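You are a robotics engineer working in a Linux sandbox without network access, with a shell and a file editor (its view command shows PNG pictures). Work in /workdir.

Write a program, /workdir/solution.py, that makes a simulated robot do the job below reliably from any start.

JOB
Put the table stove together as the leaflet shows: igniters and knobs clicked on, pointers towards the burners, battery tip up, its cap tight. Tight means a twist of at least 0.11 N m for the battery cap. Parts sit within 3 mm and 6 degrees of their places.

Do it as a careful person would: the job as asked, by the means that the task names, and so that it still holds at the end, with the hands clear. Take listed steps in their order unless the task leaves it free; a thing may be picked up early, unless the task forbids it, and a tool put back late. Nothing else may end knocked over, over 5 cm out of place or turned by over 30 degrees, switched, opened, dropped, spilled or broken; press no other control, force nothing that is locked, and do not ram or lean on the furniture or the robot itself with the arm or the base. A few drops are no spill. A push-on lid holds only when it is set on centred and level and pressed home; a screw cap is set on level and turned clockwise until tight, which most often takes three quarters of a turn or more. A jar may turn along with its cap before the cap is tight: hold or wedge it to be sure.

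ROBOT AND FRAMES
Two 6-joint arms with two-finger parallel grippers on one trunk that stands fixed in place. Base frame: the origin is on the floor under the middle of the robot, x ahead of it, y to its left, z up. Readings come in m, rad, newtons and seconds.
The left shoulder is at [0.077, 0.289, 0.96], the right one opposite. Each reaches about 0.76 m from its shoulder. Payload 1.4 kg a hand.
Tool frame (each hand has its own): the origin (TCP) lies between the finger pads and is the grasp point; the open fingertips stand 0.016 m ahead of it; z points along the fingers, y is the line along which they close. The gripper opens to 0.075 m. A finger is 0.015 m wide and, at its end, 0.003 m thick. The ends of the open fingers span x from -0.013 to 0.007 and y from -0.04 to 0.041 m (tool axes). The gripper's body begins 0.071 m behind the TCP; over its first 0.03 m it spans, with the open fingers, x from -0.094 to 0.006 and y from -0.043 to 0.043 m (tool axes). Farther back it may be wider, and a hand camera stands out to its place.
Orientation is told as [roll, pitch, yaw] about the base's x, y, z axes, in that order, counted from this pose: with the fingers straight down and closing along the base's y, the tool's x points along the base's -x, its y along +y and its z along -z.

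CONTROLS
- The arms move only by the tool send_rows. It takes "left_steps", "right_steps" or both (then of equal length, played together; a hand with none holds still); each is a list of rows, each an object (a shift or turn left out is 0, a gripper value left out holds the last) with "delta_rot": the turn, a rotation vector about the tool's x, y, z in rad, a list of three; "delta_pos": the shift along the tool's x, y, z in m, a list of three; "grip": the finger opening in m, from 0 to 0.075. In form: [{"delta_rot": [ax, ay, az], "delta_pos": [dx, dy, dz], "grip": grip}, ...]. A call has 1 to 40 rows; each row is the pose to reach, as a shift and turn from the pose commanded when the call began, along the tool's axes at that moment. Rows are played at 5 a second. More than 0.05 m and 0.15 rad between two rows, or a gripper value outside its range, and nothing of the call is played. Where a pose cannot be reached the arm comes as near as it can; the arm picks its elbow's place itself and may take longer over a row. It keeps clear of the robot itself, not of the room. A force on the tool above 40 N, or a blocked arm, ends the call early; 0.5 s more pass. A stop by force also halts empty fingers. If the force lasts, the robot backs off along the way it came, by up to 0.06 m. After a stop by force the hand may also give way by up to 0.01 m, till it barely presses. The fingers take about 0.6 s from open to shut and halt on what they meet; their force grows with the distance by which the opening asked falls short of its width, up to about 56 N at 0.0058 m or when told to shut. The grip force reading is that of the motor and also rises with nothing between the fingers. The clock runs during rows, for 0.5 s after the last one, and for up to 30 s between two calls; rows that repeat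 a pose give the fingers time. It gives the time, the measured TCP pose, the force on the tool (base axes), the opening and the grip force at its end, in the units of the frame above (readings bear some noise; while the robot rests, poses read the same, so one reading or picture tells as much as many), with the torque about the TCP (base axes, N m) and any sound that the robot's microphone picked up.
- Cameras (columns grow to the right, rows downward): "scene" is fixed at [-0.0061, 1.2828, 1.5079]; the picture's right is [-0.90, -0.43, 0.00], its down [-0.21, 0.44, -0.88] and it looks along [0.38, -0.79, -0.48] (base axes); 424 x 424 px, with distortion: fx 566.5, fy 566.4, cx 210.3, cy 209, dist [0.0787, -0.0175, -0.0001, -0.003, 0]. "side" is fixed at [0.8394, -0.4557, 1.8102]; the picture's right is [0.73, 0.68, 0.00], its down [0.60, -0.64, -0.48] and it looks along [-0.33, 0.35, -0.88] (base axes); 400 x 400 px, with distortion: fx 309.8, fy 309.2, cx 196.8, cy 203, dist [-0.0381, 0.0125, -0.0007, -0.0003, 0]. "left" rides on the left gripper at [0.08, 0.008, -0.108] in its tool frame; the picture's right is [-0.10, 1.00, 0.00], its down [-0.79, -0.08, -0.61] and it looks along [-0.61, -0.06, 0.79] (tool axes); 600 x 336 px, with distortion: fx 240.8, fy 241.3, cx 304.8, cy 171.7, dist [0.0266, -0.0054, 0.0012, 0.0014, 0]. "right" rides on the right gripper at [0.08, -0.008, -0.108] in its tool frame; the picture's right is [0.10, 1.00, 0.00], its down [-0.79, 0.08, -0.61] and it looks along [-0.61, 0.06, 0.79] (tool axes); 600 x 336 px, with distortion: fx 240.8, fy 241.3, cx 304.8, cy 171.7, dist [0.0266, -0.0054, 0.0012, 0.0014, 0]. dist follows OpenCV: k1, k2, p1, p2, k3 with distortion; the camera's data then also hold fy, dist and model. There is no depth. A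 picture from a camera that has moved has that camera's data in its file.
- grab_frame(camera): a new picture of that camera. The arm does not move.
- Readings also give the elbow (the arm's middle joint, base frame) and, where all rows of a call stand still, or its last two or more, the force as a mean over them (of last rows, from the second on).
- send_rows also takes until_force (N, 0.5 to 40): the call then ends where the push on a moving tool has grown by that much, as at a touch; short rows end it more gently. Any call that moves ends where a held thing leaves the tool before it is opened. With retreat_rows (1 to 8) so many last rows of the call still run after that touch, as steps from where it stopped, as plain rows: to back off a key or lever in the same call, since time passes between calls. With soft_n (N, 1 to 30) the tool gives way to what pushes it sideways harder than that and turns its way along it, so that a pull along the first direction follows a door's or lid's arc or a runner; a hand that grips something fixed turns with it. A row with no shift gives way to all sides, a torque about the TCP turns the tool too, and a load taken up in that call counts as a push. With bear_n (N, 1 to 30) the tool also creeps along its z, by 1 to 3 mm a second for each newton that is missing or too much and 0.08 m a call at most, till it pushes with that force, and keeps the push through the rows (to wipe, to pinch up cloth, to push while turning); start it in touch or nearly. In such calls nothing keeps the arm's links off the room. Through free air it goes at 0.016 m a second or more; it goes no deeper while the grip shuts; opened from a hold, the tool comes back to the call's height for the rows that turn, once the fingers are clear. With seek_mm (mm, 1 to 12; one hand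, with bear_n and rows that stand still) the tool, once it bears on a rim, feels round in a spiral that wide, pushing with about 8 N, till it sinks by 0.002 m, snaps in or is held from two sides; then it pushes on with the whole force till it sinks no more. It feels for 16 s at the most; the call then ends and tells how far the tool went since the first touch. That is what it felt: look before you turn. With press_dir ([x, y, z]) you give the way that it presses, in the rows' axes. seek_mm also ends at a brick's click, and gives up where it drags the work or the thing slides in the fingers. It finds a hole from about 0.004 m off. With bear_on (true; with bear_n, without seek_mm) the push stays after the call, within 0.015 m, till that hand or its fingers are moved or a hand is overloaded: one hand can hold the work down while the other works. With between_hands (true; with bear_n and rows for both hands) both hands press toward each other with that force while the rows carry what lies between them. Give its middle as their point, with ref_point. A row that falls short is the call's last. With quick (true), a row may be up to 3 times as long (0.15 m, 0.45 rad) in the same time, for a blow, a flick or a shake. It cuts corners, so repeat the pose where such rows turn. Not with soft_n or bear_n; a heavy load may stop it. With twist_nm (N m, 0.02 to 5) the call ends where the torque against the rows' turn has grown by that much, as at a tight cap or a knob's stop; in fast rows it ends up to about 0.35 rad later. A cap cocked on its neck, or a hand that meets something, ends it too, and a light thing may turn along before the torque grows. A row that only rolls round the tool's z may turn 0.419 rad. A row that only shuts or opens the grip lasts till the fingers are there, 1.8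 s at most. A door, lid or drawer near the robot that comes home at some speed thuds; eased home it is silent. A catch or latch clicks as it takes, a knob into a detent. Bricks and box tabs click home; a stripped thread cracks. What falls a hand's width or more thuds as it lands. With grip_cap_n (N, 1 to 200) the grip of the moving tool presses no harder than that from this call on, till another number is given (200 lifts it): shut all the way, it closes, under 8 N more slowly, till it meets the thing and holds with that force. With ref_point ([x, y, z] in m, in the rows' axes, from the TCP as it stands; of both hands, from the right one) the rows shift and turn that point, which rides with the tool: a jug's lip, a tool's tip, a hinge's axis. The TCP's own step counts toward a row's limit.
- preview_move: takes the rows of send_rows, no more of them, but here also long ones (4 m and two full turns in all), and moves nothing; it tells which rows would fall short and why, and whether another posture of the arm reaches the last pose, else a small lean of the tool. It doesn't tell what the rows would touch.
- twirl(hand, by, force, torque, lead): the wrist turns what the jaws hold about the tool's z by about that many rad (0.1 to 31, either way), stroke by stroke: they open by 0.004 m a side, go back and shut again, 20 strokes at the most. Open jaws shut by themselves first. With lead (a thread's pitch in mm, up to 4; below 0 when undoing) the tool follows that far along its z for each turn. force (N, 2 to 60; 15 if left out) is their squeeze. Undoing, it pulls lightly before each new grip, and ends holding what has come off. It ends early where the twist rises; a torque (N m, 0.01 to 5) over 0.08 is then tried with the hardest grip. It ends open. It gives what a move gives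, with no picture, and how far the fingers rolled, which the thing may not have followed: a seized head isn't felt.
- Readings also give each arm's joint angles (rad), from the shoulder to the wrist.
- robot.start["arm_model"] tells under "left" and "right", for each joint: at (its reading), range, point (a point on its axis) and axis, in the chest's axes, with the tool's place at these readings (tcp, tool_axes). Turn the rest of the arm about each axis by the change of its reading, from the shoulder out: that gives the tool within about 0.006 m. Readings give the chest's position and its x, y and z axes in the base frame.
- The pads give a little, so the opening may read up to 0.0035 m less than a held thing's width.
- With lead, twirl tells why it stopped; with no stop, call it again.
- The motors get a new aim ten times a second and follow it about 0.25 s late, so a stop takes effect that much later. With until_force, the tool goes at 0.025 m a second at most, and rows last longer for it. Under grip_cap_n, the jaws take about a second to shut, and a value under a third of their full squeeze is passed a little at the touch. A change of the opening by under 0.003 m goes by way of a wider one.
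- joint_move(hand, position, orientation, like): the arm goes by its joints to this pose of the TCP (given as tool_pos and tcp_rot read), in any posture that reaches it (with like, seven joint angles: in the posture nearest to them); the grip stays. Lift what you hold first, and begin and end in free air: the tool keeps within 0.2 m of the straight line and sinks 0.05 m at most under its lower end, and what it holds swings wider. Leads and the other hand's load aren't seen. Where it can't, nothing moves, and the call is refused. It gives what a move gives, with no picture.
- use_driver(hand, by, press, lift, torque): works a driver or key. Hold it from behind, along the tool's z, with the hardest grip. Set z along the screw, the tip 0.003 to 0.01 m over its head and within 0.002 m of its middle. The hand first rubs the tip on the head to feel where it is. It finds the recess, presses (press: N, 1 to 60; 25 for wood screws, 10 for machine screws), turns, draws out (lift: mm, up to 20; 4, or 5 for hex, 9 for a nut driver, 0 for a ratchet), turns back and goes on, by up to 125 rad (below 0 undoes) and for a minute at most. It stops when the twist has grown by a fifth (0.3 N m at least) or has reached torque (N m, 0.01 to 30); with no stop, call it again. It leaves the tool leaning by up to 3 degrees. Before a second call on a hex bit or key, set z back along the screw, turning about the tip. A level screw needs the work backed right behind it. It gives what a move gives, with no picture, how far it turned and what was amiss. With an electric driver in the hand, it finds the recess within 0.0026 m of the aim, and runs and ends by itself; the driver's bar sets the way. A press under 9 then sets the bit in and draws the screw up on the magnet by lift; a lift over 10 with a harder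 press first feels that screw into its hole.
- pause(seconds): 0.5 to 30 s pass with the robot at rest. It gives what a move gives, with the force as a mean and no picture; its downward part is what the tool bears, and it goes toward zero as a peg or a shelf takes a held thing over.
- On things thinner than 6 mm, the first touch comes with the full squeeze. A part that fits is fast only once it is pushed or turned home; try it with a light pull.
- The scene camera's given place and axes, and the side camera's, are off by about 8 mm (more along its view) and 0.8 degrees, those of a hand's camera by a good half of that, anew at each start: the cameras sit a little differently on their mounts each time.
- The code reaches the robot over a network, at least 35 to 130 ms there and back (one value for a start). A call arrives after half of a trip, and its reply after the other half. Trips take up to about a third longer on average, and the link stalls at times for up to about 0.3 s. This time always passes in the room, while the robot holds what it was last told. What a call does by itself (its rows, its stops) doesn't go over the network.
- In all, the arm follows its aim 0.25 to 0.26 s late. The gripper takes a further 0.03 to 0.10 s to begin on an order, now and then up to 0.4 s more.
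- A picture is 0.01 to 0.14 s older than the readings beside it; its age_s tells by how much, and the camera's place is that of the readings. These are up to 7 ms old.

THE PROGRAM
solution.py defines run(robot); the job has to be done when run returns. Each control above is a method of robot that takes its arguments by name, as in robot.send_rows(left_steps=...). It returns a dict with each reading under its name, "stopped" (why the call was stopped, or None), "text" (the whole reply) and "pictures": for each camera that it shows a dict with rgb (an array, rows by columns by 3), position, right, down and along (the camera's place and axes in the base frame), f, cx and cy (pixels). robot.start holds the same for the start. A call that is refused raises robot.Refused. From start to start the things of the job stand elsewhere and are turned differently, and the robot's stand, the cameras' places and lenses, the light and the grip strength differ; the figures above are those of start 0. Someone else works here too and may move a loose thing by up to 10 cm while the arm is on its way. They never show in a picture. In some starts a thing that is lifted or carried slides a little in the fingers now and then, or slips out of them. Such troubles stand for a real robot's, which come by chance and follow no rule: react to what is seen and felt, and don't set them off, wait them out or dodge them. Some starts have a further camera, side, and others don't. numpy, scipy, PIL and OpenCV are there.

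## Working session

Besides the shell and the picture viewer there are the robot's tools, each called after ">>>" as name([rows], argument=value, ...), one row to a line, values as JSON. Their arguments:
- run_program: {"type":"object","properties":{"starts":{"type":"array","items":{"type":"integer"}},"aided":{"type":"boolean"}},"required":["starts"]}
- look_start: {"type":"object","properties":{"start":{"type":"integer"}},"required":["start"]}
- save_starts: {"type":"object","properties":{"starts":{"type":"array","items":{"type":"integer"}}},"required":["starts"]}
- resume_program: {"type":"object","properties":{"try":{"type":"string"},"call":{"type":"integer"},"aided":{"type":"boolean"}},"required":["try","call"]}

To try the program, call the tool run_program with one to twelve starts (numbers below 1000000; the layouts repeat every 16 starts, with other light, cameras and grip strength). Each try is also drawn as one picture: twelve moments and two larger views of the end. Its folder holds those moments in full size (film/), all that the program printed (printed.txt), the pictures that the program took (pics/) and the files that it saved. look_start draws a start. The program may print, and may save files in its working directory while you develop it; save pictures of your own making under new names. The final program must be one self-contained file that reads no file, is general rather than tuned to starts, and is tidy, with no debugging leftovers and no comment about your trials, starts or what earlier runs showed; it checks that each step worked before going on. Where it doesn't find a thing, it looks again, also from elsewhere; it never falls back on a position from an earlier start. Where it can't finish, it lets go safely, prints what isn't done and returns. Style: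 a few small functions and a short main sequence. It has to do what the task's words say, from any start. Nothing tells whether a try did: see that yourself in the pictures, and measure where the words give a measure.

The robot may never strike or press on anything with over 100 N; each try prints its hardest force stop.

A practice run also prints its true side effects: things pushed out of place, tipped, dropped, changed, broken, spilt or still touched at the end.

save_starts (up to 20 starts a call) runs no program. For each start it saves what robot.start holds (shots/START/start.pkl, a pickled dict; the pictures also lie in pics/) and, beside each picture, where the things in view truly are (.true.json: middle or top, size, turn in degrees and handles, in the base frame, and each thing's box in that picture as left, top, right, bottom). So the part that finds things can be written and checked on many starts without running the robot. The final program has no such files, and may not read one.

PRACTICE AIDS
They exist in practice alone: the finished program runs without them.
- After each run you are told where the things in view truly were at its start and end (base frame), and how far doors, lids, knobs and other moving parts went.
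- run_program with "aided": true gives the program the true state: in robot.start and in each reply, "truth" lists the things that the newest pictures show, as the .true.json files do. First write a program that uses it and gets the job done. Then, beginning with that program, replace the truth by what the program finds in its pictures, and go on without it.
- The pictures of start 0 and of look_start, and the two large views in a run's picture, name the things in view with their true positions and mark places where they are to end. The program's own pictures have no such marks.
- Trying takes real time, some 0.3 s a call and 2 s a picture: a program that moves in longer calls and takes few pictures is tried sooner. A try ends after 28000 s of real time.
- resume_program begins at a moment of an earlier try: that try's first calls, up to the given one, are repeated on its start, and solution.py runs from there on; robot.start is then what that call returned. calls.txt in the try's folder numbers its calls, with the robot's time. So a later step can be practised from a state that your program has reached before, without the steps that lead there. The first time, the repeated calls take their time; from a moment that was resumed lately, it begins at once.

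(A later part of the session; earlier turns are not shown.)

View /workdir/v/a.png

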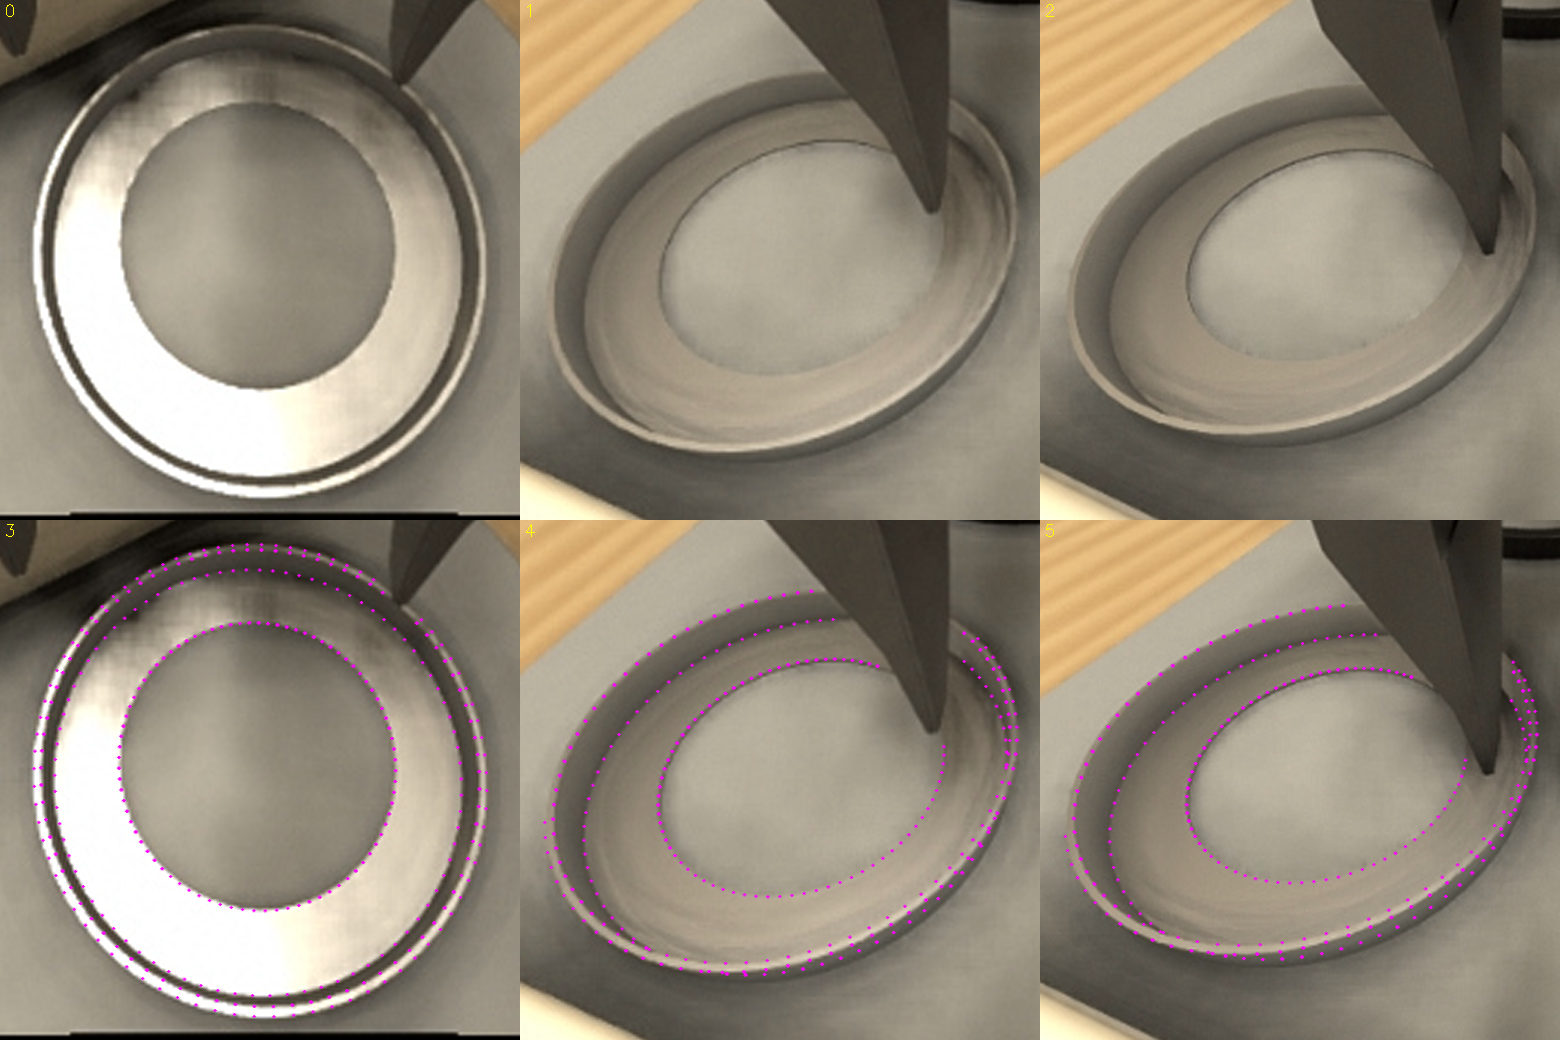

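```bash
cd /workdir; wc -l src/* dev/*.py; ls runs
```

```text
    95 src/10_geometry.py
    80 src/20_shapes.py
    75 src/25_things.py
   193 src/30_vision.py
   208 src/35_finding.py
    67 src/40_hand.py
   209 src/50_arm.py
    77 src/60_scene.py
    85 src/70_plan.py
   202 src/80_work.py
  1291 dev/_core.py
    11 dev/a1.py
    13 dev/a2.py
     9 dev/a3.py
    11 dev/a4.py
    12 dev/a5.py
    28 dev/ba.py
    23 dev/ba2.py
    22 dev/base.py
     7 dev/build.py
    18 dev/cal2.py
    28 dev/cal3.py
    35 dev/calib0.py
    24 dev/calib1.py
    51 dev/col.py
     6 dev/crop.py
    28 dev/det.py
    20 dev/dv.py
    18 dev/fake.py
    48 dev/fing.py
    12 dev/jt.py
    28 dev/kin.py
    15 dev/ld.py
    30 dev/lk.py
    15 dev/logw.py
    61 dev/parts_ba.py
    36 dev/parts_ba2.py
    28 dev/plan_test.py
    19 dev/reach.py
    64 dev/run_dev.py
    53 dev/run_exp1.py
    40 dev/run_survey.py
    11 dev/sh.py
    43 dev/stove_ba.py
    18 dev/sv.py
    11 dev/t.py
    16 dev/t1.py
    86 dev/vis0.py
  3580 total
002_start10
003_start0
003_start15
003_start2
004_start15
004_start31
004_start47
005_start15
005_start2
005_start5
005_start8
006_start16
006_start17
006_start18
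006_start19
006_start20
006_start21
006_start22
006_start23
006_start24
006_start25
006_start26
006_start27
007_start35
007_start54
007_start71
008_start15
```

```bash
cd /workdir; cat src/10_geometry.py src/20_shapes.py src/25_things.py
```

```text
import functools
import itertools
from types import SimpleNamespace

import cv2
import numpy as np
from scipy.linalg import block_diag
from scipy.spatial.transform import Rotation

MM = 0.001
DEG = np.pi / 180
AHEAD, LEFT, UP = np.eye(3)
FINGERS_DOWN = np.diag([-1.0, 1.0, -1.0, 1.0])


# ---------------------------------------------------------------- poses (4 x 4 matrices)

def pose(at=(0, 0, 0), turn=(0, 0, 0)):
    T = np.eye(4)
    T[:3, :3] = cv2.Rodrigues(np.array(turn, float))[0] if np.ndim(turn) == 1 else turn
    T[:3, 3] = at
    return T


def turns(axis, angles):
    """One pose for each angle about the axis."""
    T = np.tile(np.eye(4), (len(angles), 1, 1))
    T[:, :3, :3] = Rotation.from_rotvec(np.outer(angles, axis)).as_matrix()
    return T


def rotvec(T):
    return Rotation.from_matrix(T[..., :3, :3]).as_rotvec()


def inverse(T):
    return np.linalg.inv(T)


def carry(T, points):
    return np.asarray(points, float) @ np.swapaxes(T[..., :3, :3], -1, -2) + (
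        T[:3, 3] if T.ndim == 2 else T[..., None, :3, 3])


def nudged(T, step, pivot):
    """T after a shift (step[:3]) and a turn (step[3:]) about the pivot."""
    return pose(pivot + step[:3], step[3:]) @ pose(-pivot) @ T


def step_between(A, B, pivot):
    """The step that nudges A to B."""
    change = B @ inverse(A)
    return np.r_[carry(change, pivot) - pivot, rotvec(change)]


def lever(arm):
    """Turns a step about some point into the same step about that point plus arm."""
    M = np.eye(6)
    M[:3, 3:] = np.cross(np.eye(3), arm).T
    return M


def both_axes(T):
    return np.kron(np.eye(2), T[:3, :3])


def spread(shift_mm, turn_deg):
    """The covariance of a step."""
    return np.diag(np.r_[np.ones(3) * shift_mm * MM, np.ones(3) * turn_deg * DEG] ** 2)


def norm(v):
    return np.linalg.norm(v, axis=-1)


def unit(v):
    return v / np.maximum(norm(v), 1e-12)[..., None]


def wrapped(angle, period=2 * np.pi):
    return (angle + period / 2) % period - period / 2


def tilt_of(T):
    return np.arccos(np.clip(T[2, 2], -1, 1))


def yaw_of(T):
    return np.arctan2(T[1, 0] - T[0, 1], T[0, 0] + T[1, 1])


def upright(T):
    return pose(T[:3, 3], UP * yaw_of(T))


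# ---------------------------------------------------------------- shapes

class Shape:
    """A rigid thing made of discs (inner and outer radius, bottom, top[, x, y]) and bars (two corners), in mm.

    Of a dark thing only the outline shows. Edges below `lowest` are not looked for.
    """

    def __init__(self, discs=(), bars=(), dark=False, lowest=-1000):
        self.discs = np.array([(*disc, 0, 0)[:6] for disc in discs], float).reshape(-1, 6) * MM
        self.bars = np.sort(np.array(bars, float).reshape(-1, 2, 3), axis=1) * MM
        self.dark = dark
        edges = np.concatenate([*self.rims(), *self.bar_edges()])
        self.radius, (self.bottom, self.top) = norm(edges[:, 0, :2]).max(), np.percentile(edges[:, 0, 2], (0, 100))
        edges = edges[(edges[:, 0, 2] >= lowest * MM) & (self.distance(edges[:, 0]) > -0.2 * MM)]
        self.points, self.steps, self.faces = edges[:, 0], edges[:, 1], edges[:, 2:]
        self.walls = np.array([(x, y, r, z0 + (z1 - z0) * (k + 0.5) / n, (z1 - z0) / n, side)
                               for _, r, z0, z1, x, y in self.discs for n in [int((z1 - z0) / (2 * MM))]
                               for k in range(n) for side in (-1, 1)]).reshape(-1, 6)

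    def rims(self):
        """Points on the discs' edges, each with its step along the edge and the normals of its two faces."""
        for inner, outer, bottom, top, x, y in self.discs:
            for (r, out), (z, up) in itertools.product(((outer, 1), (inner, -1)), ((bottom, -1), (top, 1))):
                if r > 0:
                    n = int(np.clip(r / MM * 3, 16, 84))
                    radial = turns(UP, (np.arange(n) + 0.5) * 2 * np.pi / n)[:, :3, 0]
                    yield np.stack([[x, y, z] + r * radial, np.cross(UP, radial) * 2 * np.pi * r / n,
                                    out * radial, up * UP + 0 * radial], 1)

    def bar_edges(self):
        for corners, i, a, b in itertools.product(self.bars, range(3), (0, 1), (0, 1)):
            j, k = (i + 1) % 3, (i + 2) % 3
            n = int(np.clip((corners[1, i] - corners[0, i]) / (4 * MM), 1, 50))
            edge = np.zeros((n, 4, 3))
            edge[:, 1, i] = (corners[1, i] - corners[0, i]) / n
            edge[:, 0, i] = corners[0, i] + (np.arange(n) + 0.5) * edge[:, 1, i]
            edge[:, 0, j], edge[:, 0, k] = corners[a, j], corners[b, k]
            edge[:, 2, j], edge[:, 3, k] = 2 * a - 1, 2 * b - 1
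            yield edge

    def edges(self, eye):
        """The edge points that face the eye, with their steps along the edge and their outward directions."""
        facing = np.einsum("nfi,ni->nf", self.faces, eye - self.points) > 0
        shown = facing.sum(1) == 1 if self.dark else facing.any(1)
        x, y, r, z, height, side = self.walls.T
        angle = np.arctan2(eye[1] - y, eye[0] - x)
        angle += side * np.arccos(np.minimum(r / (np.hypot(eye[0] - x, eye[1] - y) + 1e-9), 1))
        radial = np.c_[np.cos(angle), np.sin(angle), 0 * angle]
        edges = np.stack([np.vstack([self.points[shown], np.c_[x, y, z] + r[:, None] * radial]),
                          np.vstack([self.steps[shown], np.outer(height, UP)]),
                          np.vstack([self.faces[shown].sum(1), radial])])
        return edges[:, ~self.hides(2 * edges[0] - eye, eye)] if self.dark else edges

    def hides(self, points, eye, skin=0.3 * MM):
        """Whether the shape stands between each point and the eye."""
        ray = (eye - points + 1e-9)[:, None]
        inner, outer, bottom, top = self.discs.T[:4]
        a, b = ((z - points[:, 2:]) / ray[..., 2] for z in (bottom + skin, top - skin))
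        enter, leave = np.maximum(np.minimum(a, b), 0), np.minimum(np.maximum(a, b), 1)
        offset, flat = points[:, None, :2] - self.discs[:, 4:], ray[..., :2]
        nearest = np.clip(-(offset * flat).sum(-1) / (flat ** 2).sum(-1), enter, leave)
        near, first, last = (norm(offset + t[..., None] * flat) for t in (nearest, enter, leave))
        hidden = ((enter < leave) & (near < outer - skin) & (np.maximum(first, last) > inner + skin)).any(1)
        a, b = (self.bars[:, 0] + skin - points[:, None]) / ray, (self.bars[:, 1] - skin - points[:, None]) / ray
        enter, leave = np.minimum(a, b).max(-1), np.maximum(a, b).min(-1)
        return hidden | (np.maximum(enter, 0) < np.minimum(leave, 1)).any(1)

    def distance(self, points):
        """From each point to the shape; below zero inside it."""
        def outside(gaps):
            return norm(np.maximum(gaps, 0)) + np.minimum(gaps.max(-1), 0)

        inner, outer, bottom, top = self.discs.T[:4]
        r, z = norm(points[:, None, :2] - self.discs[:, 4:]), points[:, 2:]
        gaps = np.stack([np.maximum(r - outer, np.where(inner > 0, inner - r, -1)), np.maximum(bottom - z, z - top)], -1)
        bar_gaps = np.maximum(self.bars[:, 0] - points[:, None], points[:, None] - self.bars[:, 1])
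        return np.hstack([outside(gaps), outside(bar_gaps)]).min(1)


# ---------------------------------------------------------------- the stove and its parts (in mm)

# The stove's frame: the middle of its top plate, x from the knobs to the burners, the large burner at +y.
TABLE_Z, MAT_Z, PLATE_Z = 0.74, 0.75, 0.806
SEAT_X, KNOB_X, SIDE_Y, SEAT_TOP = 31.4, -77.3, 95.9, 11.4
STOVE = Shape(
    [disc for y, r, pin in ((SIDE_Y, 44.25, 37), (-SIDE_Y, 37.25, 30)) for disc in (
        (14.5, r, 0, SEAT_TOP, SEAT_X, y), (0, 2.1, SEAT_TOP, 20, SEAT_X - pin, y),
        (0, 11.6, 0, 2, KNOB_X, y), (0, 4, 2, 19.3, KNOB_X, y))] + [(8, 11.3, 0, 13.2, KNOB_X, 0)],
    [((-109.8, -190, -56), (109.8, 190, 0))], lowest=-1)


class Kind:
    """A sort of part.

    paint: rings (colour, inner and outer radius, height) by which it is known; the first one is searched for.
    seats: where parts of this sort belong on the stove; sink: how far they go down from the first touch.
    width and tip: what the fingers span, and how high over the part's foot their tips stay.
    offsets: where the fingers hold it, from its axis; folds: in how many turns it looks the same (0: in all).
    """

    def __init__(self, name, shape, paint, seats, sink, width, tip, offsets=((0, 0),), folds=0, yaw=0, press=0):
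        self.name, self.shape, self.paint, self.folds, self.press = name, shape, paint, folds, press
        self.seats = [pose(np.array(seat) * MM, UP * yaw * DEG) for seat in seats]
        self.sink, self.width, self.tip, self.offsets = sink * MM, width * MM, tip * MM, np.array(offsets) * MM
        self.slender = shape.top > 3 * shape.radius


def spill_ring(size, r, y):
    return Kind(size + " spill ring", Shape([(r + 36, r + 37, 0, 12.7), (r + 16, r + 36.5, 0, 0.6)]),
                [("grey", r + 18, r + 33, 12.7)], [(SEAT_X, y, 0)], SEAT_TOP, 1.5, 3, [(0, r + 36.3), (0, -r - 36.3)])


def burner_base(size, r, y):
    return Kind(size + " burner base", Shape([(8, r, 10, 18.6), (8, r - 6.8, 18, 22), (8, 14, 0, 10.5)]),
                [("dark", 0, 6, 22), ("grey", 10, r - 8, 22)], [(SEAT_X, y, SEAT_TOP - 10)], 10, 2 * r, 11)


def flame_ring(size, r, y):
    return Kind(size + " flame ring", Shape([(r - 5.1, r, 0, 11.6)]),
                [("brass", r - 4.5, r - 0.5, 11.6)], [(SEAT_X, y, 20)], 3.4, 2 * r, 2)


def burner_cap(size, r, y):
    return Kind(size + " burner cap", Shape([(0, r + 1, 5, 10.5), (0, r - 7, 0, 9.5), (0, r * 0.62, 6, 13.5)], dark=True),
                [("dark", 0, r - 1, 13.5)], [(SEAT_X, y, 26.6)], 5, 2 * r + 2, 3.5)


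def pan_support(size, r, y):
    ring, tip = r * 8 / 7 + 40.35, r - 3.5
    bars = [bar for R in turns(UP, np.arange(4) * np.pi / 2)[:, :3, :3] for bar in (
        (R @ [ring - 5.9, -2.6, 4], R @ [ring - 0.5, 2.6, 55]), (R @ [tip, -2.8, 47], R @ [ring - 5, 2.8, 55]))]
    return Kind(size + " pan support", Shape([(ring - 6.25, ring, 0, 10)], bars, dark=True),
                [("dark", ring - 5.5, ring - 1, 10)], [(SEAT_X, y, 0)], 12.7, 5.6, 44,
                [(tip + 15, 0), (-tip - 15, 0), (8 - ring, 0)], folds=4, yaw=45)


def for_both_burners(make):
    return make("large", 29, SIDE_Y), make("small", 22, -SIDE_Y)


IGNITER = Kind("igniter", Shape([(0, 6, 0, 20.2), (0, 4.4, 19, 22.4)]), [("white", 2, 4, 22.4)],
               [(SEAT_X - 37, SIDE_Y, SEAT_TOP), (SEAT_X - 30, -SIDE_Y, SEAT_TOP)], 8.6, 12, 6, press=20)
COLLAR = Kind("knob collar", Shape([(12.15, 22, 0, 8.5)]), [("red", 13.5, 20.5, 8.5)],
              [(KNOB_X, SIDE_Y, 0), (KNOB_X, -SIDE_Y, 0)], 2, 44, 1.5)
KNOB = Kind("knob", Shape([(0, 17, 0, 19.5), (0, 15, 10, 22)], dark=True), [("dark", 0, 14, 22), ("dark", 17, 17, 12)],
            [(KNOB_X, SIDE_Y, 8.5), (KNOB_X, -SIDE_Y, 8.5)], 10, 34, 5, folds=1, press=20)
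BATTERY = Kind("battery", Shape([(0, 7, 0, 35), (0, 7, 35, 49)]), [("green", 7, 7, 20), ("green", 7, 7, 30), ("grey", 7, 7, 42)],
               [(KNOB_X, 0, -30)], 43, 14, 32)
BATTERY_CAP = Kind("battery cap", Shape([(0, 15, 0, 17), (0, 10, 16, 21)]), [("orange", 0, 8, 21), ("dark", 11.5, 14, 17)],
                   [(KNOB_X, 0, 6)], 7, 30, 4)
LEAFLET = (*for_both_burners(spill_ring), IGNITER, *for_both_burners(burner_base), *for_both_burners(flame_ring),
           *for_both_burners(burner_cap), *for_both_burners(pan_support), COLLAR, KNOB, BATTERY, BATTERY_CAP)
```

```bash
cd /workdir; cat src/30_vision.py src/35_finding.py
```

```text
# ---------------------------------------------------------------- fitting shapes to pictures

def camera_pose(picture):
    axes = np.array([picture["right"], picture["down"], picture["along"]]).T
    return pose(picture["position"], Rotation.from_matrix(axes).as_matrix())


def gradients(image, blur=0.8):
    x = np.arange(-3, 4)
    bell = np.exp(-0.5 * (x / blur) ** 2)
    slope, bell = x * bell / (x * x * bell).sum(), bell / bell.sum()
    return cv2.sepFilter2D(image, cv2.CV_32F, slope, bell), cv2.sepFilter2D(image, cv2.CV_32F, bell, slope)


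def edge_field(gx, gy, soft=4.0):
    """The edges' directions as cosine and sine of twice their angle, near unit length for a clear edge."""
    power = (gx * gx + gy * gy).sum(-1) + soft ** 2
    return (gx * gx - gy * gy).sum(-1) / power, 2 * (gx * gy).sum(-1) / power


class View:
    """A picture, the pose of its camera, the colour of grey in it, and the pixels that the hand leaves free."""

    def __init__(self, picture, camera, grey=None):
        self.lens, self.rgb, self.camera, self.grey = picture, picture["rgb"], camera, grey
        self.gx, self.gy = gradients(self.rgb)
        self.free = np.zeros(self.rgb.shape[:2], np.uint8)
        self.free[4:-3, 3:-3] = 1
        self.fields = self.colours = None

    @property
    def eye(self):
        return self.camera[:3, 3]

    def pixel(self, points):
        lens, local = self.lens, (points - self.eye) @ self.camera[:3, :3]
        depth = np.maximum(local[..., 2], 0.005)
        x, y = local[..., 0] / depth, local[..., 1] / depth
        k1, k2, p1, p2 = lens["dist"][:4]
        r2 = np.minimum(x * x + y * y, 3)
        bulge = 1 + k1 * r2 + k2 * r2 * r2
        return np.stack([lens["f"] * (x * bulge + 2 * p1 * x * y + p2 * (r2 + 2 * x * x)) + lens["cx"],
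                         lens["fy"] * (y * bulge + p1 * (r2 + 2 * y * y) + 2 * p2 * x * y) + lens["cy"]], -1)

    def at(self, image, pixels):
        u, v = (pixels[..., 0] + 0.5).astype(int), (pixels[..., 1] + 0.5).astype(int)
        return image[np.clip(v, 0, image.shape[0] - 1), np.clip(u, 0, image.shape[1] - 1)]

    def shows(self, points):
        return (self.at(self.free, self.pixel(points)) > 0) & ((points - self.eye) @ self.camera[:3, 2] > 0.02)

    def edges_near(self, pixels, normals, dark, reach):
        """Offsets and weights of the three clearest edges along each normal."""
        offsets = np.arange(-reach, reach + 0.01, 0.5)
        grid = (pixels[:, None] + offsets[:, None] * normals[:, None]).astype(np.float32)
        gx, gy = (cv2.remap(g, grid, None, cv2.INTER_CUBIC, borderMode=cv2.BORDER_REPLICATE) for g in (self.gx, self.gy))
        nx, ny = normals.T[..., None, None].astype(np.float32)
        across, along = gx * nx + gy * ny, norm(gy * nx - gx * ny)
        across = np.where(dark[:, None], across.sum(-1) / 3 ** 0.5, norm(across))
        before, here, after = across[:, :-2], across[:, 1:-1], across[:, 2:]
        peaks = np.where((here >= before) & (here > after), np.maximum(here - 1.3 * along[:, 1:-1], 0), 0)
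        places = offsets[1:-1] + 0.25 * (before - after) / np.minimum(before - 2 * here + after, -1e-6)
        best = np.argsort(-peaks, 1)[:, :3]
        peaks = np.take_along_axis(peaks, best, 1)
        return np.take_along_axis(places, best, 1), peaks ** 2 / (peaks ** 2 + 9) * np.sqrt(peaks / (peaks[:, :1] + 1e-6))

    def rough_match(self, pixels, normals, dark):
        """How well each set of pixels lies on edges that run across the normals."""
        if self.fields is None:
            gx, gy = self.gx.sum(-1), self.gy.sum(-1)
            length = np.sqrt(gx * gx + gy * gy + 20 ** 2)
            fields = np.dstack([*edge_field(self.gx, self.gy), gx / length, gy / length])
            self.fields = cv2.GaussianBlur(fields * self.free[..., None], (0, 0), 1.2)
        nx, ny = normals.T
        wanted = np.c_[~dark * (nx * nx - ny * ny), ~dark * 2 * nx * ny, dark * nx, dark * ny]
        return np.einsum("snk,nk->s", self.at(self.fields, pixels), wanted.astype(np.float32))


def edges_in(view, things, others=(), motion=np.eye(4)):
    """The edge points of the things that the view shows, once they have moved by `motion`."""
    placed = [(thing.shape, motion @ thing.pose) for thing in things]
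    found = []
    for shape, T in placed:
        points, steps, outward = shape.edges(carry(inverse(T), view.eye))
        found.append(np.c_[carry(T, points), steps @ T[:3, :3].T, outward @ T[:3, :3].T, np.full(len(points), shape.dark)])
    found = np.vstack(found)
    found = found[view.shows(found[:, :3])]
    for shape, T in placed + [(thing.shape, thing.pose) for thing in others]:
        back = inverse(T)
        found = found[~shape.hides(carry(back, found[:, :3]), carry(back, view.eye))]
    back = inverse(motion)
    return SimpleNamespace(points=carry(back, found[:, :3]), steps=found[:, 3:6] @ back[:3, :3].T,
                           outward=found[:, 6:9] @ back[:3, :3].T, dark=found[:, 9] > 0)


def projected(view, edges, step, pivot):
    """Pixels, normals and lengths of the edge points after the step, and how a further step moves the pixels."""
    motion = nudged(np.eye(4), step, pivot)
    points = carry(motion, edges.points)
    shifts = np.stack([0 * points, 0.01 * edges.steps @ motion[:3, :3].T, 1e-5 * edges.outward @ motion[:3, :3].T,
                       *(1e-5 * axis + 0 * points for axis in np.eye(3))])
    pixels = view.pixel(points + shifts)
    along, outward, by_shift = pixels[1] - pixels[0], pixels[2] - pixels[0], (pixels[3:] - pixels[0]).transpose(1, 2, 0) / 1e-5
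    normals = unit(along[:, ::-1] * [-1, 1])
    normals *= np.where((normals * outward).sum(1) < 0, -1, 1)[:, None]
    by_turn = np.cross((points - pivot - step[:3])[:, None], by_shift)
    return pixels[0], normals, 100 * norm(along), np.concatenate([by_shift, by_turn], -1)


def refine(view, edges, pivot, cov, step, scales):
    """Draws the edge points to the picture's edges; cov holds the step near zero."""
    prior = np.linalg.inv(cov + 1e-12 * np.eye(6))
    for scale in scales:
        pixels, normals, lengths, moves = projected(view, edges, step, pivot)
        slopes = np.einsum("nk,nki->ni", normals, moves)
        offsets, weights = view.edges_near(pixels, normals, edges.dark, max(2.5 * scale, 2.5))
        trust, change = np.minimum(lengths / 3, 1)[:, None] / max(scale, 2) ** 2, np.zeros(6)
        for _ in range(4):
            pull = weights * np.exp(-0.5 * ((offsets - (slopes @ change)[:, None]) / scale) ** 2)
            pull *= trust / (pull.sum(1, keepdims=True) + 0.15)
            information = (slopes.T * pull.sum(1)) @ slopes + prior
            change = np.linalg.solve(information, slopes.T @ (pull * offsets).sum(1) - prior @ step)
        step = step + change
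    met = (weights * np.exp(-0.5 * ((offsets - (slopes @ change)[:, None]) / 0.7) ** 2)).max(1)
    return SimpleNamespace(step=step, cov=np.linalg.inv(information), support=met @ lengths / lengths.sum(),
                           length=lengths.sum(), surprise=np.sqrt(step @ prior @ step))


def rough_steps(view, edges, pivot, start, cov, count):
    """The most promising among many steps drawn from cov round the start."""
    some = slice(None, None, 1 + len(edges.points) // 150)
    pixels, normals, _, moves = (a[some] for a in projected(view, edges, start, pivot))
    steps = np.random.default_rng(0).multivariate_normal(np.zeros(6), cov, 300 * count, method="eigh")
    shifts = (steps @ moves.reshape(-1, 6).T).astype(np.float32).reshape(len(steps), -1, 2)
    scores = view.rough_match(pixels.astype(np.float32) + shifts, normals, edges.dark[some])
    return start + steps[np.argsort(-scores)[:count]]


def fit(view, things, pivot, cov, others=(), tries=4, start=np.zeros(6), search=None):
    """The step about the pivot that lays the things on the picture's edges, and the share of them that is met."""
    nothing = SimpleNamespace(step=np.zeros(6), cov=cov, support=0.0, length=0.0, surprise=0.0)
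    edges = edges_in(view, things, others, nudged(np.eye(4), start, pivot))
    if len(edges.points) < 12:
        return nothing
    starts = [start, *(rough_steps(view, edges, pivot, start, cov if search is None else search, tries) if tries else ())]
    best = max((refine(view, edges, pivot, cov, step, (2.5, 1.5, 1.0)) for step in starts),
               key=lambda found: found.support - 0.004 * found.surprise ** 2)
    edges = edges_in(view, things, others, nudged(np.eye(4), best.step, pivot))
    return refine(view, edges, pivot, cov, best.step, (1.5, 1.0, 0.7, 0.5)) if len(edges.points) >= 12 else nothing


class Plane:
    """A view laid flat on a level plane over the table."""
    CELL = 2 * MM
    X, Y = np.arange(0.12, 0.86, CELL), np.arange(-0.78, 0.78, CELL)

    def __init__(self, view, height):
        rows, columns = abs(self.X - view.eye[0]) < 0.42, abs(self.Y - view.eye[1]) < 0.42
        x, y, self.cells = self.X[rows], self.Y[columns], np.ix_(rows, columns)
        self.points = np.dstack([*np.meshgrid(x, y, indexing="ij"), np.full((len(x), len(y)), height)]).astype(np.float32)
        self.pixels = view.pixel(self.points).astype(np.float32)
        self.free = view.shows(self.points).astype(np.float32)
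        self.rgb = self.laid(view.rgb)
        self.field = [f * self.free for f in edge_field(*gradients(self.rgb))]

    def laid(self, image):
        return cv2.remap(image, self.pixels, None, cv2.INTER_LINEAR, borderMode=cv2.BORDER_REPLICATE)

    def grid(self, radius):
        reach = int(radius / self.CELL) + 3
        return np.mgrid[-reach:reach + 1, -reach:reach + 1].astype(np.float32) * self.CELL

    def circles(self, radius):
        """For each place, how much of a circle round it runs along edges."""
        down, across = self.grid(radius)
        ring = np.exp(-0.5 * ((np.hypot(down, across) - radius) / (1.5 * MM)) ** 2)
        twice = 2 * np.arctan2(down, across)
        votes = sum(cv2.filter2D(f, -1, ring * g(twice)) for f, g in zip(self.field, (np.cos, np.sin)))
        return votes / ring.sum()

    def mean(self, image, inner, outer):
        """For each place, the image's mean over a ring round it."""
        radius = np.hypot(*self.grid(outer))
        ring = ((radius >= inner) & (radius <= outer)).astype(np.float32)
        return cv2.filter2D(image * self.free, -1, ring / ring.sum())

    def peaks(self, score, count, apart):
        size = int(apart / self.CELL) | 1
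        rows, columns = np.nonzero(score >= cv2.dilate(score, np.ones((size, size))).clip(1e-3))
        best = np.argsort(-score[rows, columns])[:count]
        return [(score[i, j], self.points[i, j].astype(float)) for i, j in zip(rows[best], columns[best])]


# ---------------------------------------------------------------- finding parts

def ramp(x, zero, one):
    return np.clip((x - zero) / (one - zero), 0, 1)


def mat_colour(view, stove):
    """The colour of the grey mat, as the plate's cream shows it."""
    points = carry(stove.pose, lattice((-100, 100, 12), (-180, 180, 20), (0, 0, 1)))
    return np.percentile(view.at(view.rgb, view.pixel(points[view.shows(points)])), 65, axis=0) / [1.62, 1.56, 1.41]


def colours_of(view):
    """How much each pixel is of each colour."""
    if view.colours is None:
        r, g, b = np.moveaxis(view.rgb / view.grey.astype(np.float32), -1, 0)
        light = (r + g + b) / 3
        red, yellow = (r - g) / (light + 0.05), (g - b) / (light + 0.05)
        plain = ramp(np.hypot(red, yellow), 0.26, 0.14)
        spot = view.rgb[..., 2] / (cv2.medianBlur(view.rgb[..., 2].copy(), 55) + np.float32(1))
        view.colours = {
            "dark": ramp(light, 0.75, 0.45) * ramp(np.hypot(red, yellow), 0.45, 0.25),
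            "grey": ramp(light, 0.35, 0.55) * plain,
            "white": ramp(spot, 1.08, 1.3) * ramp(b, 0.75, 1.05) * plain,
            "wood": ramp(red + yellow, 0.15, 0.3),
            "red": ramp(red, 0.3, 0.55) * ramp(yellow, 0.28, 0.15),
            "orange": ramp(red, 0.45, 0.65) * ramp(yellow, 0.15, 0.28),
            "brass": ramp(yellow, 0.33, 0.48) * ramp(red, 0.6, 0.45) * ramp(red, -0.05, 0.05),
            "green": ramp(yellow - red, 0.1, 0.3) * ramp(red, 0.08, -0.04)}
    return view.colours


class Part:
    """A loose part, its pose, and the doubt about that as the covariance of a step about its middle."""

    def __init__(self, kind, T, cov):
        self.kind, self.shape, self.pose, self.cov = kind, kind.shape, T, cov

    @property
    def middle(self):
        return carry(self.pose, UP * self.shape.top / 2)

    @property
    def lying(self):
        return tilt_of(self.pose) > 50 * DEG

    def shown(self, view, others):
        """The share of the part that the view shows."""
        points = carry(self.pose, self.shape.points[::5])
        return visible(view, points, others).mean()

    def painted(self, view, T, others):
        """How well the colours agree with the part at this pose."""
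        shares, ring = [], turns(UP, np.arange(24) * np.pi / 12)[:, :3, 0]
        for colour, inner, outer, z in self.kind.paint:
            if colour == "white" and self.lying:
                inner, outer, z = 6, 6, 11
            points = carry(T, (ring * np.resize(np.linspace(inner, outer, 5), 24)[:, None] + UP * z) * MM)
            points = points[visible(view, points, [SimpleNamespace(shape=self.shape, pose=T), *others])]
            if len(points):
                shares.append(view.at(colours_of(view)[colour], view.pixel(points)).mean())
        return np.mean(shares) if shares else 0.0

    def match(self, view, others, slack, tries=2):
        """Fits the part to a view whose own place is in doubt by `slack`; the score tells how well that went."""
        found = fit(view, [self], self.middle, self.cov + slack, others, tries)
        found.score = found.support * ramp(self.painted(view, nudged(self.pose, found.step, self.middle), others), 0.05, 0.6)
        return found

    def take_in(self, found, slack):
        prior = self.cov + slack
        gain = self.cov @ np.linalg.inv(prior)
        self.pose = nudged(self.pose, gain @ found.step, self.middle)
        self.cov = self.cov - gain @ (prior - found.cov) @ gain.T


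def visible(view, points, things):
    shown = view.shows(points)
    for thing in things:
        back = inverse(thing.pose)
        shown &= ~thing.shape.hides(carry(back, points), carry(back, view.eye))
    return shown


def stove_guesses(view):
    """Poses of the stove that put its two burner seats on circles in the picture."""
    plane = Plane(view, PLATE_Z + SEAT_TOP * MM)
    large, small = (plane.peaks(plane.circles(r * MM), 6, 0.04) for r in STOVE.discs[[0, 4], 1] / MM)
    pairs = sorted(((s + t, a, b) for s, a in large for t, b in small if abs(norm(a - b) - 2 * SIDE_Y * MM) < 0.025),
                   key=lambda pair: -pair[0])
    return [pose((a + b) / 2, UP * np.arctan2(b[0] - a[0], a[1] - b[1])) @ pose(np.array([-SEAT_X, 0, -SEAT_TOP]) * MM)
            for _, a, b in pairs[:3]]


def stove_sighting(view, others=()):
    """The stove's pose as it appears in the view, or None."""
    for guess in stove_guesses(view):
        found = fit(view, [SimpleNamespace(shape=STOVE, pose=guess)], guess[:3, 3], spread([5, 5, 8], [2.5, 2.5, 1.5]), others, 10)
        if found.support > 0.55:
            return nudged(guess, found.step, guess[:3, 3])
    return None


def mat_under(stove, views):
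    """The mat: from the stove outwards, it ends where the table's wood begins."""
    wood, seen = np.zeros((2, len(Plane.X), len(Plane.Y)))
    for view in views:
        plane = Plane(view, MAT_Z)
        free, outline = np.float32(view.free), view.pixel(carry(stove.pose, lattice((-115, 130, 6), (-195, 195, 9), (-56, 0, 2))))
        cv2.fillConvexPoly(free, cv2.convexHull(outline.astype(np.int32)), 0)
        wood[plane.cells] += plane.laid(colours_of(view)["wood"] * free) * plane.free
        seen[plane.cells] += plane.laid(free) * plane.free

    def ends(places, share, middle):
        return places[(share > 0.4) & (places < middle)].max(initial=places[0]), places[(share > 0.4) & (places > middle)].min(initial=places[-1])

    x, y = stove.pose[:2, 3]
    rows, columns = abs(Plane.X - x) < 0.11, abs(Plane.Y - y) < 0.4
    near, far = ends(Plane.X, wood[:, columns].sum(1) / (seen[:, columns].sum(1) + 1), x)
    right, left = ends(Plane.Y, wood[rows].sum(0) / (seen[rows].sum(0) + 1), y)
    return SimpleNamespace(shape=Shape(bars=[np.array([(near, right, TABLE_Z), (far, left, MAT_Z)]) / MM]), pose=np.eye(4))


def likely_places(view, kinds):
    """For each kind, where the view looks like it, and how much."""
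    plane, places = Plane(view, MAT_Z + 0.01), {}
    for kind in kinds:
        colour, inner, outer, z = kind.paint[0]
        inner, outer, around = (0, 5, 15) if kind.slender else (inner, outer, outer + 5)
        share = plane.laid(colours_of(view)[colour])
        score = plane.mean(share, inner * MM, outer * MM)
        if colour != "grey":
            score -= plane.mean(share, around * MM, (around + 5) * MM) * (2 if kind.slender else 1)
        if not kind.slender:
            score *= ramp(plane.circles(kind.shape.discs[0, 1]), -0.05, 0.6)
        height = (TABLE_Z + MAT_Z) / 2 + z * MM
        places[kind] = [(value, view.eye + (place - view.eye) * (height - view.eye[2]) / (place[2] - view.eye[2]))
                        for value, place in plane.peaks(score, 5 * len(kind.seats), 0.02) if value > 0.1]
    return places


def guesses_at(place, kind, view):
    """The ways in which a part of this kind may stand, lean over the mat's edge or lie, with its paint at the place."""
    ray, z = (place - view.eye) / (place - view.eye)[2], kind.paint[0][3] * MM
    leans = [(0, 0)] + [(0.3, way) for way in np.arange(4) * np.pi / 2 if kind.folds != 4]
    if kind.slender:
        leans = [(0, 0)] + [(np.pi / 2, way) for way in np.arange(12) * np.pi / 6]
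    for (lean, way), yaw in itertools.product(leans, (0, 30, 60) if kind.folds == 4 else (0,)):
        turn, lying = pose(turn=UP * way) @ pose(turn=LEFT * lean) @ pose(turn=UP * (yaw * DEG - way)), lean > 1
        cov = spread([2.5, 2.5, 1], [8, 8, 12 if lying else 1] if lean else [3, 3, 10 if kind.folds == 4 else 1])
        cov[:3, :3] += np.outer(ray, ray) * (5 * MM) ** 2
        cov[:3, :3] += np.outer(turn[:3, 2], turn[:3, 2]) * (lying * 5 * MM) ** 2
        paint_at = place + ray * (kind.shape.radius - z if lying else 0)
        yield Part(kind, pose(paint_at) @ turn @ pose(-UP * (0.42 * kind.shape.top if lying else z)), cov)


def best_pose(guesses, views, others, slack):
    """The guess that the views, in their order, bear out best, improved by them."""
    for part in guesses:
        part.scores = []
    for view, kept in zip(views, (3, 2, 2, 1, 1)):
        for part in guesses:
            found = part.match(view, others, slack, 1 if len(guesses) > 5 else 2)
            part.scores.append(found.score - 0.004 * found.surprise ** 2)
            if found.score > 0.25:
                part.take_in(found, slack)
            part.score = sum(part.scores) / (len(part.scores) + 0.3) - 0.04 * (tilt_of(part.pose) > 8 * DEG)
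        guesses = sorted(guesses, key=lambda part: -part.score)[:kept]
    return guesses[0]


def overlap(part, place, radius=0):
    return norm(part.middle - place) < max(part.shape.radius, radius, 0.012)


def candidates(kind, views, places, things, slack):
    """Parts of this kind at the places on which the views agree most."""
    def open_to(view, place):
        return norm(view.eye - place) < 0.52 and visible(view, place[None], things)[0]

    votes = [(value, place, view) for view, found in zip(views, places) for value, place in found[kind]
             if open_to(view, place) and not any(overlap(thing, place) for thing in things if isinstance(thing, Part))]
    ranked, parts, taken = [], [], []
    for value, place, view in votes:
        showing = [other for other in views if open_to(other, place)]
        agreeing = sum(max([v for v, p, by in votes if by is other and norm(p - place) < 0.018], default=0) for other in showing)
        ranked.append((agreeing / (len(showing) + 1) + 0.3 * value - 0.3 * norm(view.eye - place), place, view, showing))
    for _, place, view, showing in sorted(ranked, key=lambda entry: -entry[0]):
        if len(taken) < 3 * len(kind.seats) and all(norm(place - other) > max(kind.shape.radius, 0.018) for other in taken):
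            taken.append(place)
            guesses = list(guesses_at(place, kind, view))
            showing = [other for other in showing if other is not view and guesses[0].shown(other, things) > 0.6]
            parts.append(best_pose(guesses, [view, *sorted(showing, key=lambda other: norm(other.eye - place))], things, slack))
    return parts


def find_parts(kinds, views, things, slack=spread(2, 0.5)):
    """The most convincing parts that fit side by side; `kinds` names each kind as often as it is wanted."""
    places, chosen = [likely_places(view, set(kinds)) for view in views], []
    for group in ([kind for kind in kinds if kind is not IGNITER], [kind for kind in kinds if kind is IGNITER]):
        parts = [part for kind in dict.fromkeys(group) for part in candidates(kind, views, places, things + chosen, slack)]
        for part in sorted(parts, key=lambda part: -part.score):
            if (part.score > 0.25 and sum(other.kind is part.kind for other in chosen) < kinds.count(part.kind)
                    and not any(overlap(other, part.middle, part.shape.radius) for other in chosen)):
                chosen.append(part)
    return chosen
```

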